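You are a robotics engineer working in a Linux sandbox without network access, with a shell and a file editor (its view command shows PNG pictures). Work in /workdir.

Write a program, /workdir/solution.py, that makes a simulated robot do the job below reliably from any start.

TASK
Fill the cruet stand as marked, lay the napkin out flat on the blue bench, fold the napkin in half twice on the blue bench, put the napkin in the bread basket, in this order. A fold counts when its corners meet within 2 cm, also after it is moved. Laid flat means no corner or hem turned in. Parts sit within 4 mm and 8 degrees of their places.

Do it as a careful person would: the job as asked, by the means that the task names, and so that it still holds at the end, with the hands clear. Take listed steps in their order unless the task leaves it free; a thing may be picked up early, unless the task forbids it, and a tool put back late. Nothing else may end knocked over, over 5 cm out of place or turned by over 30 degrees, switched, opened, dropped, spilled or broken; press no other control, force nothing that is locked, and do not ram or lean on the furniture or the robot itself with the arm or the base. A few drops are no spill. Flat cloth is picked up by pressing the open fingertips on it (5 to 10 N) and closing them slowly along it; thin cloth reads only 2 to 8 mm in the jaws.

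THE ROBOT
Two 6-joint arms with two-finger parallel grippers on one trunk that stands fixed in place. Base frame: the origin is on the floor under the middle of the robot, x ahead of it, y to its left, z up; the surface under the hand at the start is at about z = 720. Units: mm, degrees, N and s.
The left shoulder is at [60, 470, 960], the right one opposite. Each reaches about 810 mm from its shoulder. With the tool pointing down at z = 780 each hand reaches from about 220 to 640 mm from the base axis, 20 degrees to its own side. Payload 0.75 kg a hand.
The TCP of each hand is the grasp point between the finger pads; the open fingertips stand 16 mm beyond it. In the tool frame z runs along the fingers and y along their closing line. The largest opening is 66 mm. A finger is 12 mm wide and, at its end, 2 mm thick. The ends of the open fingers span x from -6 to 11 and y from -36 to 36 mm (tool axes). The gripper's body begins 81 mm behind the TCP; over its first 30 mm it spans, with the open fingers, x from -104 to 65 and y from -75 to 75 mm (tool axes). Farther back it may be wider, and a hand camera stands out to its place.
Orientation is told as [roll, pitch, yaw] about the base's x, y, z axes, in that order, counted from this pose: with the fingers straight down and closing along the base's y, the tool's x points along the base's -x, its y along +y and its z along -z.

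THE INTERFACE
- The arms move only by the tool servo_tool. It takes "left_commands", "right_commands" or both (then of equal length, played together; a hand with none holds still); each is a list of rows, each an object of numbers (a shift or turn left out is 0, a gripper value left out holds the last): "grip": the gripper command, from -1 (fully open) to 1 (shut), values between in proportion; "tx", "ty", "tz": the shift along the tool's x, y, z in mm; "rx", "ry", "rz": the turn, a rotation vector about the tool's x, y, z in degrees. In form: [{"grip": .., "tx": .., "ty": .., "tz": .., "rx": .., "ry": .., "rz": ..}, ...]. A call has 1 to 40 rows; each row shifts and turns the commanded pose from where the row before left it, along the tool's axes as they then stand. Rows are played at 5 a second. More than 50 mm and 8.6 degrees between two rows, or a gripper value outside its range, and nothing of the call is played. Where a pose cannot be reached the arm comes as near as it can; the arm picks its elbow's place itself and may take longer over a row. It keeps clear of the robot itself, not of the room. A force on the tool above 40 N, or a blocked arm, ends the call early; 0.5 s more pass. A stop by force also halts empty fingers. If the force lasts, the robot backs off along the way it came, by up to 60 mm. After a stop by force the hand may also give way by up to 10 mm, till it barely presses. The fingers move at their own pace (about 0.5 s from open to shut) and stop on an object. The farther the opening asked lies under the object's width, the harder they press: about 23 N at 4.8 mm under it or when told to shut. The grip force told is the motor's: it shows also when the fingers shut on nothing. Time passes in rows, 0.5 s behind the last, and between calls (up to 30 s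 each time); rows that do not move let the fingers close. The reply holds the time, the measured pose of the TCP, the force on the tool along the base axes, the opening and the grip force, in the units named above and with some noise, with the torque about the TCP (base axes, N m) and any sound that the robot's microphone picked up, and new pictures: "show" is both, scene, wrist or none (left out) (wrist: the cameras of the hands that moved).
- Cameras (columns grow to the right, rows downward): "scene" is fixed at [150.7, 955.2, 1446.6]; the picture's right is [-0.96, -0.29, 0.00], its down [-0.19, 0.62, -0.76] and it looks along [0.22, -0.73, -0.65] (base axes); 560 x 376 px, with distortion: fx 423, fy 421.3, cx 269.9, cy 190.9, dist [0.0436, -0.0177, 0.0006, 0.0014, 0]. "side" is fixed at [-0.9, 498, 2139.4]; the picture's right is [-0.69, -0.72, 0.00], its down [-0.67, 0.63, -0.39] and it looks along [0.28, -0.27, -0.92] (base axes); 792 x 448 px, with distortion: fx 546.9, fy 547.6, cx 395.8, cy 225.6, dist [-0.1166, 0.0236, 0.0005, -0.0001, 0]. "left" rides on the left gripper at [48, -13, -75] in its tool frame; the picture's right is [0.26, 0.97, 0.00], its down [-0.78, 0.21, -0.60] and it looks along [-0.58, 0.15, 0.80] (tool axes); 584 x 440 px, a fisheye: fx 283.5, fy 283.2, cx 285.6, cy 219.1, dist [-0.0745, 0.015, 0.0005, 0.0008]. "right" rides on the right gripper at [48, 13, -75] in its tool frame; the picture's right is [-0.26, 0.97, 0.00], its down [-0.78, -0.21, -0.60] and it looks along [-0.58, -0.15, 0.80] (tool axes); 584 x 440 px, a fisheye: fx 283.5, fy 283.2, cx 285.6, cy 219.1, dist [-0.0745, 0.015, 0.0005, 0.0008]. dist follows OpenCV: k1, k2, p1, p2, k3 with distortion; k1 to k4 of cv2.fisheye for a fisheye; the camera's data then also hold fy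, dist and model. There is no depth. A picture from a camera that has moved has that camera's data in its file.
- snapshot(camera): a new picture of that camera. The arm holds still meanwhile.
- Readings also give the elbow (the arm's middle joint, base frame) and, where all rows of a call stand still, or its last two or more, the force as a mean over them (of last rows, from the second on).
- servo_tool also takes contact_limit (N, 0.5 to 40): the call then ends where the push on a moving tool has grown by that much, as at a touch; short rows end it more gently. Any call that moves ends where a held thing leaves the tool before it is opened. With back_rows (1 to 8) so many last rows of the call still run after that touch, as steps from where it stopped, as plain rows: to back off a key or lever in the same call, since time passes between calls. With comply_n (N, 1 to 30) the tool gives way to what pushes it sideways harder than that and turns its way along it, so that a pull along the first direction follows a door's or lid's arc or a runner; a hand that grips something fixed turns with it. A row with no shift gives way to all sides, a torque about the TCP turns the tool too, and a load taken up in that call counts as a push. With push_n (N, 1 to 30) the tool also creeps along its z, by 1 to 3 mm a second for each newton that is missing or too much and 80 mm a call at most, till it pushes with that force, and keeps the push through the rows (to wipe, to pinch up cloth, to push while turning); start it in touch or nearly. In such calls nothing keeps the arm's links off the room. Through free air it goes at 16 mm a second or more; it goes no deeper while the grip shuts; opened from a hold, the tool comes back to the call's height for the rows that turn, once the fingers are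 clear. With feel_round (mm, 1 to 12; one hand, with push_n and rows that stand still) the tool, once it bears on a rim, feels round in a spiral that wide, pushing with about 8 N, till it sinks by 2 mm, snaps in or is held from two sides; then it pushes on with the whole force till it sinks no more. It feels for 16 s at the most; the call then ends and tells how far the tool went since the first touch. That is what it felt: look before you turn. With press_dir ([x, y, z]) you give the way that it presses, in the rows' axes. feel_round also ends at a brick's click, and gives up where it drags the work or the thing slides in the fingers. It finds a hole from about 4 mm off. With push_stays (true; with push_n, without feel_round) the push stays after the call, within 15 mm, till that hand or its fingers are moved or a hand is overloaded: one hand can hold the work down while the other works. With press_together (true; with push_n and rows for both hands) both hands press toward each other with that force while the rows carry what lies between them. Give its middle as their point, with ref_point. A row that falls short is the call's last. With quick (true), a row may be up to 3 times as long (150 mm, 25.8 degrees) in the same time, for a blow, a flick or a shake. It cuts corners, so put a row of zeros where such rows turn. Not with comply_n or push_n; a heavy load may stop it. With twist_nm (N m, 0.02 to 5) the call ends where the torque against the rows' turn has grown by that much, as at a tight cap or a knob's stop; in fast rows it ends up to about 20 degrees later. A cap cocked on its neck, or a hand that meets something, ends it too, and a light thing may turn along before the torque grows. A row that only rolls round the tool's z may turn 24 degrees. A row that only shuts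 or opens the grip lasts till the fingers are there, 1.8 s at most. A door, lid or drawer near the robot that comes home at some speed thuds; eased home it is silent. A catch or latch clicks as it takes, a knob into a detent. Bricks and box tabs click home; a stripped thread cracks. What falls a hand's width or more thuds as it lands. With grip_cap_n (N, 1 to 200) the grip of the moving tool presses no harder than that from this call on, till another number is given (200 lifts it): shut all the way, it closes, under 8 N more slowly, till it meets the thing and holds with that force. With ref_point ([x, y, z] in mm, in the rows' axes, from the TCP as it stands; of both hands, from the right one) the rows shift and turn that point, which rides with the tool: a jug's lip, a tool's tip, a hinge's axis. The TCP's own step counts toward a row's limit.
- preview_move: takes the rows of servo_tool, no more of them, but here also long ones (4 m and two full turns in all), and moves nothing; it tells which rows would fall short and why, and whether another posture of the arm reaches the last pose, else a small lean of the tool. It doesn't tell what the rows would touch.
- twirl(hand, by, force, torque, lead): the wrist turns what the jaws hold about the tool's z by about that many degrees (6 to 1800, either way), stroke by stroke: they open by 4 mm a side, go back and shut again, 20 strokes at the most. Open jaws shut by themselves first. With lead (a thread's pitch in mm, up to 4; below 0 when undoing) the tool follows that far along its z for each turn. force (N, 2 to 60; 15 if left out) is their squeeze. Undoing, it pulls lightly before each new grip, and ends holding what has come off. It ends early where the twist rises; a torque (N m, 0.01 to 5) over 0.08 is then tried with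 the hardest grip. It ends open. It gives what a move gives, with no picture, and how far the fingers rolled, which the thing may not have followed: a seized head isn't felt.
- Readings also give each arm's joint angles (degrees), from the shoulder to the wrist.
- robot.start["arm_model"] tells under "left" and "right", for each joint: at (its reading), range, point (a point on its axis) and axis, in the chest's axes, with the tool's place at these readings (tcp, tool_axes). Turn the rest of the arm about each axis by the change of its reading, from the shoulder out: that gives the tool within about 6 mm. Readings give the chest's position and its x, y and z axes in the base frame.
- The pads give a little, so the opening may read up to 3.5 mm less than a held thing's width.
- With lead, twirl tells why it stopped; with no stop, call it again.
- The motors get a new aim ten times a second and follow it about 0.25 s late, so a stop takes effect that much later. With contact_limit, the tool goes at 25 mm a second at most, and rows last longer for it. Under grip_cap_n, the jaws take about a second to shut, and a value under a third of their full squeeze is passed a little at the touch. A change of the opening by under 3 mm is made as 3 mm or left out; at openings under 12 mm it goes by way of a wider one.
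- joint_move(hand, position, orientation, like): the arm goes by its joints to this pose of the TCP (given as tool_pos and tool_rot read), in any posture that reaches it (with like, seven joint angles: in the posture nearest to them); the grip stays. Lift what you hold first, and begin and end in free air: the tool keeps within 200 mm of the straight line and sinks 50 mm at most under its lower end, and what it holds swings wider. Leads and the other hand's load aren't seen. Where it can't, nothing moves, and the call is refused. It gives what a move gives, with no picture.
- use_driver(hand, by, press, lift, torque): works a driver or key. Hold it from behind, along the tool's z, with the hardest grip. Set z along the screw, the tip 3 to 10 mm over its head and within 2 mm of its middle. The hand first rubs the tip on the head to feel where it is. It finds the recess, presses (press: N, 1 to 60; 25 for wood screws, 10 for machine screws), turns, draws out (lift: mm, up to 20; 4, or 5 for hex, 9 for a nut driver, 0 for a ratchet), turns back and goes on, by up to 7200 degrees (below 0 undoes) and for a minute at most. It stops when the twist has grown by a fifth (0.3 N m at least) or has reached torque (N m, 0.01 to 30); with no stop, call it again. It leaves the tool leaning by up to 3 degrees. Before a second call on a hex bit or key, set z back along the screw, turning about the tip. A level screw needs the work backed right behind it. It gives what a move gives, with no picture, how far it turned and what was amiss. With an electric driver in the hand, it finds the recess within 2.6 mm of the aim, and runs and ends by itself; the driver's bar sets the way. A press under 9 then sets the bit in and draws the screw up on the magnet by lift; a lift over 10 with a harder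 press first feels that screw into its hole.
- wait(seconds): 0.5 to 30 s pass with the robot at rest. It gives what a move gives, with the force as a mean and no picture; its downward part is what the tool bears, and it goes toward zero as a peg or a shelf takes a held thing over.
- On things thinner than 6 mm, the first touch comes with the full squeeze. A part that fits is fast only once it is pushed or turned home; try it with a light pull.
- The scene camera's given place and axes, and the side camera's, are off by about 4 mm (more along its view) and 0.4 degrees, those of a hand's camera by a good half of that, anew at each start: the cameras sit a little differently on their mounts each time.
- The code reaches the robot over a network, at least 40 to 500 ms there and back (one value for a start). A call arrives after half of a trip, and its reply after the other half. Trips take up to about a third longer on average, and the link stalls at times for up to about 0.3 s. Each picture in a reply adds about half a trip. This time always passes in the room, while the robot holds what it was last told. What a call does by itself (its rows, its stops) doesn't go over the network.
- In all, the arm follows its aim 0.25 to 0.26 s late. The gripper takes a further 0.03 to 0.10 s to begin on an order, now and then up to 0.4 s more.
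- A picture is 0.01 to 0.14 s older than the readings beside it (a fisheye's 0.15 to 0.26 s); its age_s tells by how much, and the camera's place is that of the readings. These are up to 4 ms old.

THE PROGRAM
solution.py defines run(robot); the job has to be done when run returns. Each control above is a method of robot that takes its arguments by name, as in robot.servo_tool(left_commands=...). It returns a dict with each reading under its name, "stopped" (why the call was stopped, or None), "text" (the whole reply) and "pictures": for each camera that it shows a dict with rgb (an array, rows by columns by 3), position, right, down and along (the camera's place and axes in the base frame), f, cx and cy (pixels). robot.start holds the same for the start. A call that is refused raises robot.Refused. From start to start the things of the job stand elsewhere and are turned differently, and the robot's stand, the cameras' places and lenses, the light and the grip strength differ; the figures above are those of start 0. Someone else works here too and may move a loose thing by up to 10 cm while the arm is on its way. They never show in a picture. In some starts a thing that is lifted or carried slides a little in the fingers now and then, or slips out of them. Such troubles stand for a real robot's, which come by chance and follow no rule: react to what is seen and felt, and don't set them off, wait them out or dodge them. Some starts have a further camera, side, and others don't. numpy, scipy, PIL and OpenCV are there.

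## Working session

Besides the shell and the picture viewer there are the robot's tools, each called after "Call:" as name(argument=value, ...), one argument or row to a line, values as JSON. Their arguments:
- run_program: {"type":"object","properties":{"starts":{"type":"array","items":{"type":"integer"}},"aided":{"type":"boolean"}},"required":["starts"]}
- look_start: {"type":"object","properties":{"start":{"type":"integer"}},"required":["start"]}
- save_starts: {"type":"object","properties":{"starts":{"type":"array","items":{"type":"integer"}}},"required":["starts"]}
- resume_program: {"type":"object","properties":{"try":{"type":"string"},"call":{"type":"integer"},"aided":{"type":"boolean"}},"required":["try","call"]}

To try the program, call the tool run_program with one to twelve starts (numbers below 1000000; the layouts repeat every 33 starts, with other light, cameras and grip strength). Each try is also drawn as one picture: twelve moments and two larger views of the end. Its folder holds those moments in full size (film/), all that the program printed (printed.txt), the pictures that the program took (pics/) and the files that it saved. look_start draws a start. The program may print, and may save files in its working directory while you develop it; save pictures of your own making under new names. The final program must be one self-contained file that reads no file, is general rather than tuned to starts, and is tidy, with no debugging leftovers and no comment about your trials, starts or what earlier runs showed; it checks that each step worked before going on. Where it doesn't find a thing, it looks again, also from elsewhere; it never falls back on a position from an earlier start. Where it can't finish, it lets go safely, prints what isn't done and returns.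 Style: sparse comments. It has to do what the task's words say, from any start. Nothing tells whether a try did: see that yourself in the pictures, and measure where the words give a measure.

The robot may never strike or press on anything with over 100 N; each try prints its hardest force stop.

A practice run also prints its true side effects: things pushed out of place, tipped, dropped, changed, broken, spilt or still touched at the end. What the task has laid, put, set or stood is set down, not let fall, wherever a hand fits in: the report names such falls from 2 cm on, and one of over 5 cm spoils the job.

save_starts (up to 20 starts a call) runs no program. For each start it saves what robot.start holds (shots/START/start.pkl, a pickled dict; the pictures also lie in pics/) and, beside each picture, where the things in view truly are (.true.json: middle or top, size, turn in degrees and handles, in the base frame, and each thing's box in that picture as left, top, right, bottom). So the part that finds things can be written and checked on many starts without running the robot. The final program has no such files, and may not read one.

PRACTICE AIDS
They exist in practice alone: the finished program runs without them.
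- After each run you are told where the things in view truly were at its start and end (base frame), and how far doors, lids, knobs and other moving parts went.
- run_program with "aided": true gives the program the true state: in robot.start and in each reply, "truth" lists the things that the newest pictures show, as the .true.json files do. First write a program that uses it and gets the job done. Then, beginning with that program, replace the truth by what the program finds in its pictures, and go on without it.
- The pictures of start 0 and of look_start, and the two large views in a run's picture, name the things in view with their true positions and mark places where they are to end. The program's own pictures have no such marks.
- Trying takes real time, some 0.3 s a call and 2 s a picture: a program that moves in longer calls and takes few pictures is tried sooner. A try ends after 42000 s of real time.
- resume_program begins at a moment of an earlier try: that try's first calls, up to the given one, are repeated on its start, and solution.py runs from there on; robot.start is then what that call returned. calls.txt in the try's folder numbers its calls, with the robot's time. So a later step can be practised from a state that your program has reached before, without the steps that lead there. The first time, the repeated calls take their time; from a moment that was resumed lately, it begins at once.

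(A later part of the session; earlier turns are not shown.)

```bash
cd /workdir && wc -l dev/parts/*.py && cat dev/build.sh && cat dev/devkit.py
```

```text
   396 dev/parts/10_base.py
   253 dev/parts/20_stand.py
   167 dev/parts/30_room.py
   178 dev/parts/40_things.py
   160 dev/parts/50_survey.py
    86 dev/parts/52_mover.py
   325 dev/parts/55_fill.py
   221 dev/parts/60_napkin.py
   479 dev/parts/70_cloth.py
   261 dev/parts/75_scoop.py
    59 dev/parts/80_job.py
  2585 total
#!/bin/sh
cd /workdir/dev; cat parts/*.py > sol.py; python3 -m py_compile sol.py
import pickle, numpy as np, cv2, copy
import sol
from sol import *
np.set_printoptions(suppress=True,linewidth=200,precision=1)
def T(r): return {t['name']+('_top' if 'top' in t else ''):t for t in r.get('truth',[])}
def save(name,obj): pickle.dump(obj,open(name,'wb'))
def png(name,im): cv2.imwrite(name,np.ascontiguousarray(im[...,::-1]) if im.ndim==3 else im)
def inside(P,stand,Tr):
    t=Tr['cruet stand']; P=np.array(P,float)
    return (P-[*t['centre'][:2],0])@about_z(stand[2]-t['yaw']).T+[*stand[:2],0]
LOG=[]
def WHY(g): return ' / '.join(l for l in g.reply['text'].split('\n') if not l.startswith(('left_','right_','time_s','chest')))[:260]
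def watch(g,limit=8):
    play=g.play
    def p(paths,grips=None,pressing=False,**k):
        st=play(paths,grips,pressing,**k)
        for a,path in paths.items():
            e=a.pose()-path[-1]; LOG.append((a.name,len(path),st,pressing or bool(k),e))
            if st: print('STOP',a.name,g.reply['time_s'],st[:90],a.force,e[:3])
            if not st and not k and not pressing and (norm(e[:3])>limit or norm(e[3:])>5): print('OFF',a.name,g.reply['time_s'],path[-1],e,round(a.posture(path[-1])[1]),WHY(g))
        return st
    g.play=p
def strip(g):
    g.robot=None; g.__dict__.pop('play',None); g.__dict__.pop('look',None); g.reply=None
def keep(g,S,name='state.pkl',**more):
    """state for resume_program"""
    d=dict(g.__dict__); 
    for k in ('robot','play','look','reply'): d.pop(k,None)
    sg=S.calibration.sightings
    for s,_ in sg: s.view.rgb=s.view.rgb[:1,:1]
    save(name,dict(rig=d,cal=S.calibration,**more))
def back(robot,path,cls=None):
    d=pickle.load(open(path if '/' in path[:1] else '/workdir/runs/%s/state.pkl'%path,'rb'))
    g=Rig.__new__(Rig); g.__dict__.update(d['rig']); g.robot=robot
    S=(cls or Survey)(g); S.calibration=d['cal']; g.wait(0.5); watch(g)
    for a in g.arms:
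        if not hasattr(a,'command'): a.assume(a.__dict__.pop('drag'))
    return g,S,d
def tru(g):
    """all truth via a fixed camera"""
    out={}
    for c in g.fixed: out.update(T(g.robot.snapshot(camera=c)))
    return out
class Nap:
    def __init__(s,g,S,T0): s.g,s.S,s.T0=g,S,T0
    def __call__(s,tag=None):
        t=T(s.g.robot.snapshot(camera='side' if 'side' in s.g.fixed else 'scene')).get('napkin') or tru(s.g).get('napkin')
        if not t: print(tag,'not in view'); return None
        oc=inside(t['own_corners'],s.S.calibration.stand,s.T0); s.t=t
        if tag: print(tag,oc.round().astype(int).tolist(),t['lies_open'],t['top_z'],{k:v for k,v in t.items() if k not in('box','centre','corners','lies_open','name','own_corners','top_z')} or '')
        return oc
def setup(robot,path):
    g,S,d=back(robot,path); T0=d['T0']; C=S.calibration
    room=Room(C); b=inside(T0['bread basket']['centre'],C.stand,T0); room.basket=np.r_[b[:2],C.stand[2]-T0['cruet stand']['yaw']]; room.ledge=b[0]+85+262
    return g,S,T0,room,Nap(g,S,T0)
def orth(v,grid,z=722):
    px=v.project(at_height(grid.points,z)); return sample(v.rgb,px), sample(blind(v),px,1)==0
def topview(views,oc=None,low=(190,-130),high=(700,330),step=1.0,z=722):
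    """x up, y left; the mean of the views"""
    grid=Grid(low,high,step); acc=0; w=1e-6
    for v in views:
        im,ok=orth(v,grid,z); acc=acc+im*ok[...,None].astype(float); w=w+ok
    im=(acc/w[...,None]).astype(np.uint8)
    f=lambda p:tuple(int(round(k)) for k in (np.array(grid.shape)-1-grid.cell(np.array(p,float)))[::-1])
    im=np.ascontiguousarray(im[::-1,::-1])
    for x in range(200,701,100): cv2.putText(im,str(x),(0,f([x,0])[1]+4),0,.4,(255,255,0),1)
    for y in range(-300,401,100): cv2.putText(im,str(y),(f([0,y])[0]-10,10),0,.4,(255,255,0),1)
    for x in range(200,701,50):
        for y in range(-300,401,50): cv2.circle(im,f([x,y]),1,(255,255,0),-1)
    if oc is not None:
        for k,p in enumerate(oc): cv2.circle(im,f(p),3,(0,255,0),1); cv2.putText(im,str(k),f(p),0,.5,(0,255,0),1)
    return im
def draw(N,oc=None,low=(190,-150),high=(700,350),marks=(),view=None,plain=False):
    im=topview(N.views if view is None else [N.views[view]],oc,low,high)
    f=lambda p:np.round(np.array([high[1]-1-p[1],high[0]-1-p[0]])).astype(np.int32)
    if plain: return im
    if N.area: cv2.polylines(im,[np.array([f(p) for p in N.outline])],True,(0,0,0),1)
    if N.area:
        for c in N.corners:
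            cv2.line(im,tuple(map(int,f(c.tip))),tuple(map(int,f(c.tip+38*toward(c.inward)))),(255,0,255),2)
            cv2.putText(im,'%d/%d'%(100*c.trueness,c.opening),tuple(map(int,f(c.tip-22*toward(c.inward))+[-22,4])),0,.45,(255,255,255),1)
    for p in marks: cv2.drawMarker(im,tuple(map(int,f(p))),(255,0,255),cv2.MARKER_CROSS,12,2)
    return im
def offline(run):
    import glob
    d=pickle.load(open(glob.glob('/workdir/runs/%s*/state.pkl'%run)[0],'rb')); C=d['cal']; T0=d['T0']
    room=Room(C); b=inside(T0['bread basket']['centre'],C.stand,T0); room.basket=np.r_[b[:2],C.stand[2]-T0['cruet stand']['yaw']]; room.ledge=b[0]+85+262
    return room,pickle.load(open(glob.glob('/workdir/runs/%s*/log.pkl'%run)[0],'rb'))
def dry(run):
    import glob
    d=pickle.load(open(glob.glob('/workdir/runs/%s*/state.pkl'%run)[0],'rb')); g=Rig.__new__(Rig); g.__dict__.update(d['rig'])
    S=Survey(g); S.calibration=C=d['cal']; T0=d['T0']
    room=Room(C); b=inside(T0['bread basket']['centre'],C.stand,T0); room.basket=np.r_[b[:2],C.stand[2]-T0['cruet stand']['yaw']]; room.ledge=b[0]+85+262
    return g,S,room
class Shots:
    """numbered pictures + a log of views with the true corners"""
    def __init__(s,g,H,room,nap): s.g,s.H,s.room,s.nap,s.k,s.log=g,H,room,nap,0,[]; H.debug=s.debug; s.pics=()
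    def put(s,im): png('top%02d.png'%s.k,im); s.k+=1
    def debug(s,tag):
        s.nap(tag)
        if tag in s.pics: s.put(s.g.look('scene').rgb)
    def __call__(s,target=None,tag='free'):
        V=s.H.look(np.array([400,s.H.middle] if target is None else target,float)); oc=s.nap(tag); N=Napkin(V,s.room)
        m=s.H.middle; s.put(draw(N,oc,(180,m-230),(660,m+230),view=int(m<0 or 1))); s.log.append(dict(views=V,oc=oc)); save('log.pkl',s.log); return N,oc
def gaps(oc): return {(i,j):(oc[i]-oc[j]).round().astype(int).tolist() for i in range(4) for j in range(i) if norm(oc[i]-oc[j])<80}
def shear(oc):
    a=(oc[0]-oc[1]+oc[3]-oc[2])[:2]; b=(oc[2]-oc[1]+oc[3]-oc[0])[:2]; return round(90-np.degrees(np.arccos(unit(a)@unit(b))),1),round(norm(a)/2),round(norm(b)/2)

class Pics:
    def __init__(s,limit=60): s.k=0; s.limit=limit
    def put(s,im):
        if s.k<s.limit: png('top%02d.png'%s.k,im)
        s.k+=1
    def held(s,view,c,foot,axis):
        im=view.rgb.copy(); fr=Rotation.align_vectors([axis],[UP])[0].as_matrix()
        for z in (0,c.wall/2):
            for p in view.project((c.radius*circle(36)+z*UP)@fr.T+foot): cv2.circle(im,tuple(np.clip(p,-999,999).round().astype(int).tolist()),1,(255,0,255),-1)
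        s.put(im[:380,60:524])
def seated(g):
    Tr=tru(g); t=Tr['cruet stand']; out=[]
    for c in CRUETS:
        if c.name not in Tr: out.append('?'); continue
        e=Tr[c.name]; d=np.array(e['centre'])-on_stand(np.r_[t['centre'][:2],t['yaw']],c.well)
        out.append('%s %.0f z%.0f t%d'%(c.name[:3],norm(d[:2]),e['foot_top_z'][0],e['tilt']))
    return ' | '.join(out)
import contextlib,io
@contextlib.contextmanager
def quiet(name='out.txt'):
    with open(name,'a',buffering=1) as f, contextlib.redirect_stdout(f): yield

class HeldLog:
    def __init__(s,g,S,F): s.g,s.S,s.F,s.log=g,S,F,[]
    def __call__(s,tag,view):
        Tr=T(s.g.robot.snapshot(camera='left')); c=s.F.held
        if 'cruet stand' in Tr: s.T0=Tr
        e=Tr.get(c.name); v=copy.copy(view); v.__dict__.pop('tones',None); v.arm=copy.copy(view.arm)
        p=inside(e['centre'],s.ref[0],s.ref[1]) if e else None
        if e: print('  TRUE',tag,c.name,view.tool[1].T@(p-view.tool[0]),e['tilt'],e['foot_top_z'])
        s.log.append((tag,c.name,v,s.F.foot,e,p))

import glob,os
class Dev:
    """builds the job's objects, fresh or from the checkpoint that matches robot.start"""
    def __init__(s,robot,old=None):
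        s.J=J=Job(robot); s.g=g=J.rig; watch(g); s.S=J.survey; s.room=s.S.room; s.M,s.F,s.H,s.K=J.mover,J.filler,J.hands,J.folder; s.K.debug=s.scooping; s.limit=99
        s.k=0; s.log=[]; s.label='start'; s.ref=None; s.F.debug=lambda *a:None; s.H.debug=s.debug; s.pics=(); s.aided='truth' in robot.start
        t=robot.start['time_s']
        if old:
            d=pickle.load(open('/workdir/runs/%s/state.pkl'%old,'rb')); s.restore(dict(arms=d['rig']['arms'],cal=d['cal'],room=d['room'],ref=(d['room'].stand,d['T0']),shifts=(np.zeros(2),np.zeros(2)),label='filled'))
        elif t>1:
            for f in sorted(glob.glob('/workdir/runs/*/ck_%.1f_*.pkl'%t)):
                d=pickle.load(open(f,'rb'))
                if np.abs(d['arms'][0].joints-g.left.joints).max()+np.abs(d['arms'][1].joints-g.right.joints).max()<0.5: s.restore(d); break
            else: raise SystemExit('no checkpoint')
    def restore(s,d):
        C=s.S.calibration; C.places=d['cal'].places; C.sightings=d['cal'].sightings
        for a,b in zip(s.g.arms,d['arms']): a.__dict__.update(b.__dict__)
        for sg,_ in C.sightings: sg.view.arm=getattr(s.g,sg.view.arm.name)
        by={c.name:c for c in CRUETS}; r=d['room']
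        s.room.ledge,s.room.basket,s.room.loose,s.room.seated=r.ledge,r.basket,{by[c.name]:f for c,f in r.loose.items()},[by[c.name] for c in r.seated]
        s.M.stand_shift,s.M.basket_shift=d['shifts']; s.ref=d['ref']; s.label=d['label']; s.g.wait(0.5)
    def ck(s,label):
        s.g.wait(0.5); s.label=label
        for sg,_ in s.S.calibration.sightings: sg.view.rgb=sg.view.rgb[:1,:1]; sg.view.__dict__.pop('tones',None)
        save('ck_%.1f_%s.pkl'%(s.g.reply['time_s'],label),dict(arms=s.g.arms,cal=s.S.calibration,room=s.room,ref=s.ref,shifts=(s.M.stand_shift,s.M.basket_shift),label=label))
    def mark(s):
        if s.aided: s.ref=(s.room.stand.copy(),tru(s.g))
    def true(s,reply=None):
        if not s.aided: return None
        t=T(reply or {}).get('napkin')
        for c in s.g.fixed+['left','right']:
            t=t or T(s.g.robot.snapshot(camera=c)).get('napkin')
        s.t=t
        return inside(t['own_corners'],*s.ref) if t else None
    def say(s,tag,reply=None):
        oc=s.true(reply)
        if oc is not None: print('%4d'%s.g.reply['time_s'],tag,(oc-[0,0,720]).round().astype(int).tolist(),s.t['lies_open'],'top',int(s.t['top_z']-720),'shear %.1f %d %d'%shear(oc) if s.t['lies_open']>.8 else 'gaps %s'%[int(norm(oc[i]-oc[j])) for i in range(4) for j in range(i) if norm(oc[i]-oc[j])<100])
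        return oc
    def put(s,im,tag=''):
        im=np.ascontiguousarray(im); cv2.putText(im,'%d %s'%(s.k,tag),(40,34),0,.8,(255,255,0),2); png('top%02d.png'%s.k,im); s.k+=1
    def debug(s,tag,N=None,marks=()):
        if N is not None:
            oc=s.say('pic%d %s'%(s.k,tag)); c=np.array([430,0]) if tag[0]=='l' else N.middle.round(); h=260 if tag[0]=='l' else 195 if tag=='fold1' else 130; s.put(cv2.resize(draw(N,oc,c-h,c+h,marks,view=-1,plain=tag[0]!='l'),(520,520)),tag)
            vs=[copy.copy(v) for v in N.views]
            for v in vs: v.__dict__.pop('tones',None); v.arm=copy.copy(v.arm)
            save('look%02d.pkl'%(s.k-1),dict(views=vs,oc=oc,room=s.room,t=getattr(s,'t',None))); s.ck('%s.%d'%(tag,s.k-1))
            print("   seen %.3f" % (N.area / SIDE ** 2), N.sides.round(), "%.1f" % N.shear if N.area > 0.85 * SIDE ** 2 else "", N.tip_gaps.round(), np.round(N.dents), [int(t[2]) for t in N.tips], N.end_widths().round() if tag=='fold1' else '')
            s.limit-=1
            if s.limit<=0 and tag=='look': raise Unfinished('dev limit')
        elif tag in s.pics:
            s.say(tag); p=tip_of(s.g.right.pose()); p[2]=(p[2]+720)/2
            for c in s.cams:
                v=s.g.look(c); r=int(200*v.focal[0]/norm(p-v.position)); m=np.clip(v.project(p),r,np.array(v.rgb.shape[1::-1])-r).astype(int)
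                s.put(cv2.resize(v.rgb[m[1]-r:m[1]+r,m[0]-r:m[0]+r],(520,520),interpolation=cv2.INTER_CUBIC),tag)
        elif tag in s.says: s.say(tag)
    says=(); zooms=False; cams=('scene',)
    def scooping(s,tag,scoops=()):
        for c in scoops if s.zooms else ():
            v=s.g.look(c.arm); w=copy.copy(v); w.arm=copy.copy(v.arm); k=copy.copy(c); k.arm=w.arm; save('scoop%02d.pkl'%s.k,(tag,w,k)); r=85 if tag=='before' else 150; m=np.clip(v.project(c.point(45,0,5)),r,[584-r,440-r]).astype(int); v.rgb=(255*(v.rgb/255.)**0.6).astype(np.uint8)
            s.put(cv2.resize(np.rot90(v.rgb[m[1]-r:m[1]+r,m[0]-r:m[0]+r],-c.arm.side),(520,520),interpolation=cv2.INTER_CUBIC),tag)
        s.debug(tag)
def previews(g):
    """tells when the robot's own preview objects to a two-hand call"""
    robot=g.robot
    class R:
        def __getattr__(s,k): return getattr(robot,k)
        def servo_tool(s,**k):
            rows={n:v for n,v in k.items() if n.endswith('_commands')}
            if len(rows)==2:
                t=robot.preview_move(**rows)['text']
                if 'short' in t: print('PREVIEW',len(rows['left_commands']),t[:420].replace('\n',' '))
            t0=g.reply['time_s']; r=robot.servo_tool(**k); x=WHY_(r)
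            if x: print('TEXT',r['time_s'],x)
            return r
    g.robot=R()
def WHY_(r): return ' / '.join(l for l in r['text'].split('\n') if not l.startswith(('left_','right_','time_s','chest','left joints allow','right joints allow','truth')))[:300]

def keepview(name,*views,**more):
    vs=[copy.copy(v) for v in views]
    for v in vs: v.__dict__.pop('tones',None); v.arm=copy.copy(v.arm)
    save(name,dict(views=vs,**more))
def whole(robot,limit=24,zooms=True,setup=None):
    import traceback
    D=Dev(robot); g,S,M,F,H,K,J=D.g,D.S,D.M,D.F,D.H,D.K,D.J; D.zooms=zooms; D.limit=limit
    if setup: setup(D)
    with quiet():
        try:
            if D.label=='start':
                V=S.begin(); D.mark(); keepview('empty.pkl',*V[-5:-4],room=D.room); D.ck('begun')
                try: F.fill(V)
                finally:
                    if D.aided: print('SEATED',seated(g))
                D.ck('filled')
            if D.label=='filled':
                keepview('full.pkl',S.find_stand(),room=D.room); J.clear_bench(); D.mark(); D.ck('room')
            if D.label.startswith('fold'):
                N=H.see(D.label[:5])
                if D.label.startswith('fold1') and K.fold_over(N): N=H.see('fold2')
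                if N.is_square() and J.stow(N)[1]: print('DONE',g.reply['time_s']); return
            J.do_napkin(); print('DONE',g.reply['time_s'])
        except Exception: traceback.print_exc(file=sys.stdout)
        finally:
            if D.putback:
                try: M.put_back()
                except Exception: traceback.print_exc(file=sys.stdout)
Dev.putback=True
import sys
```

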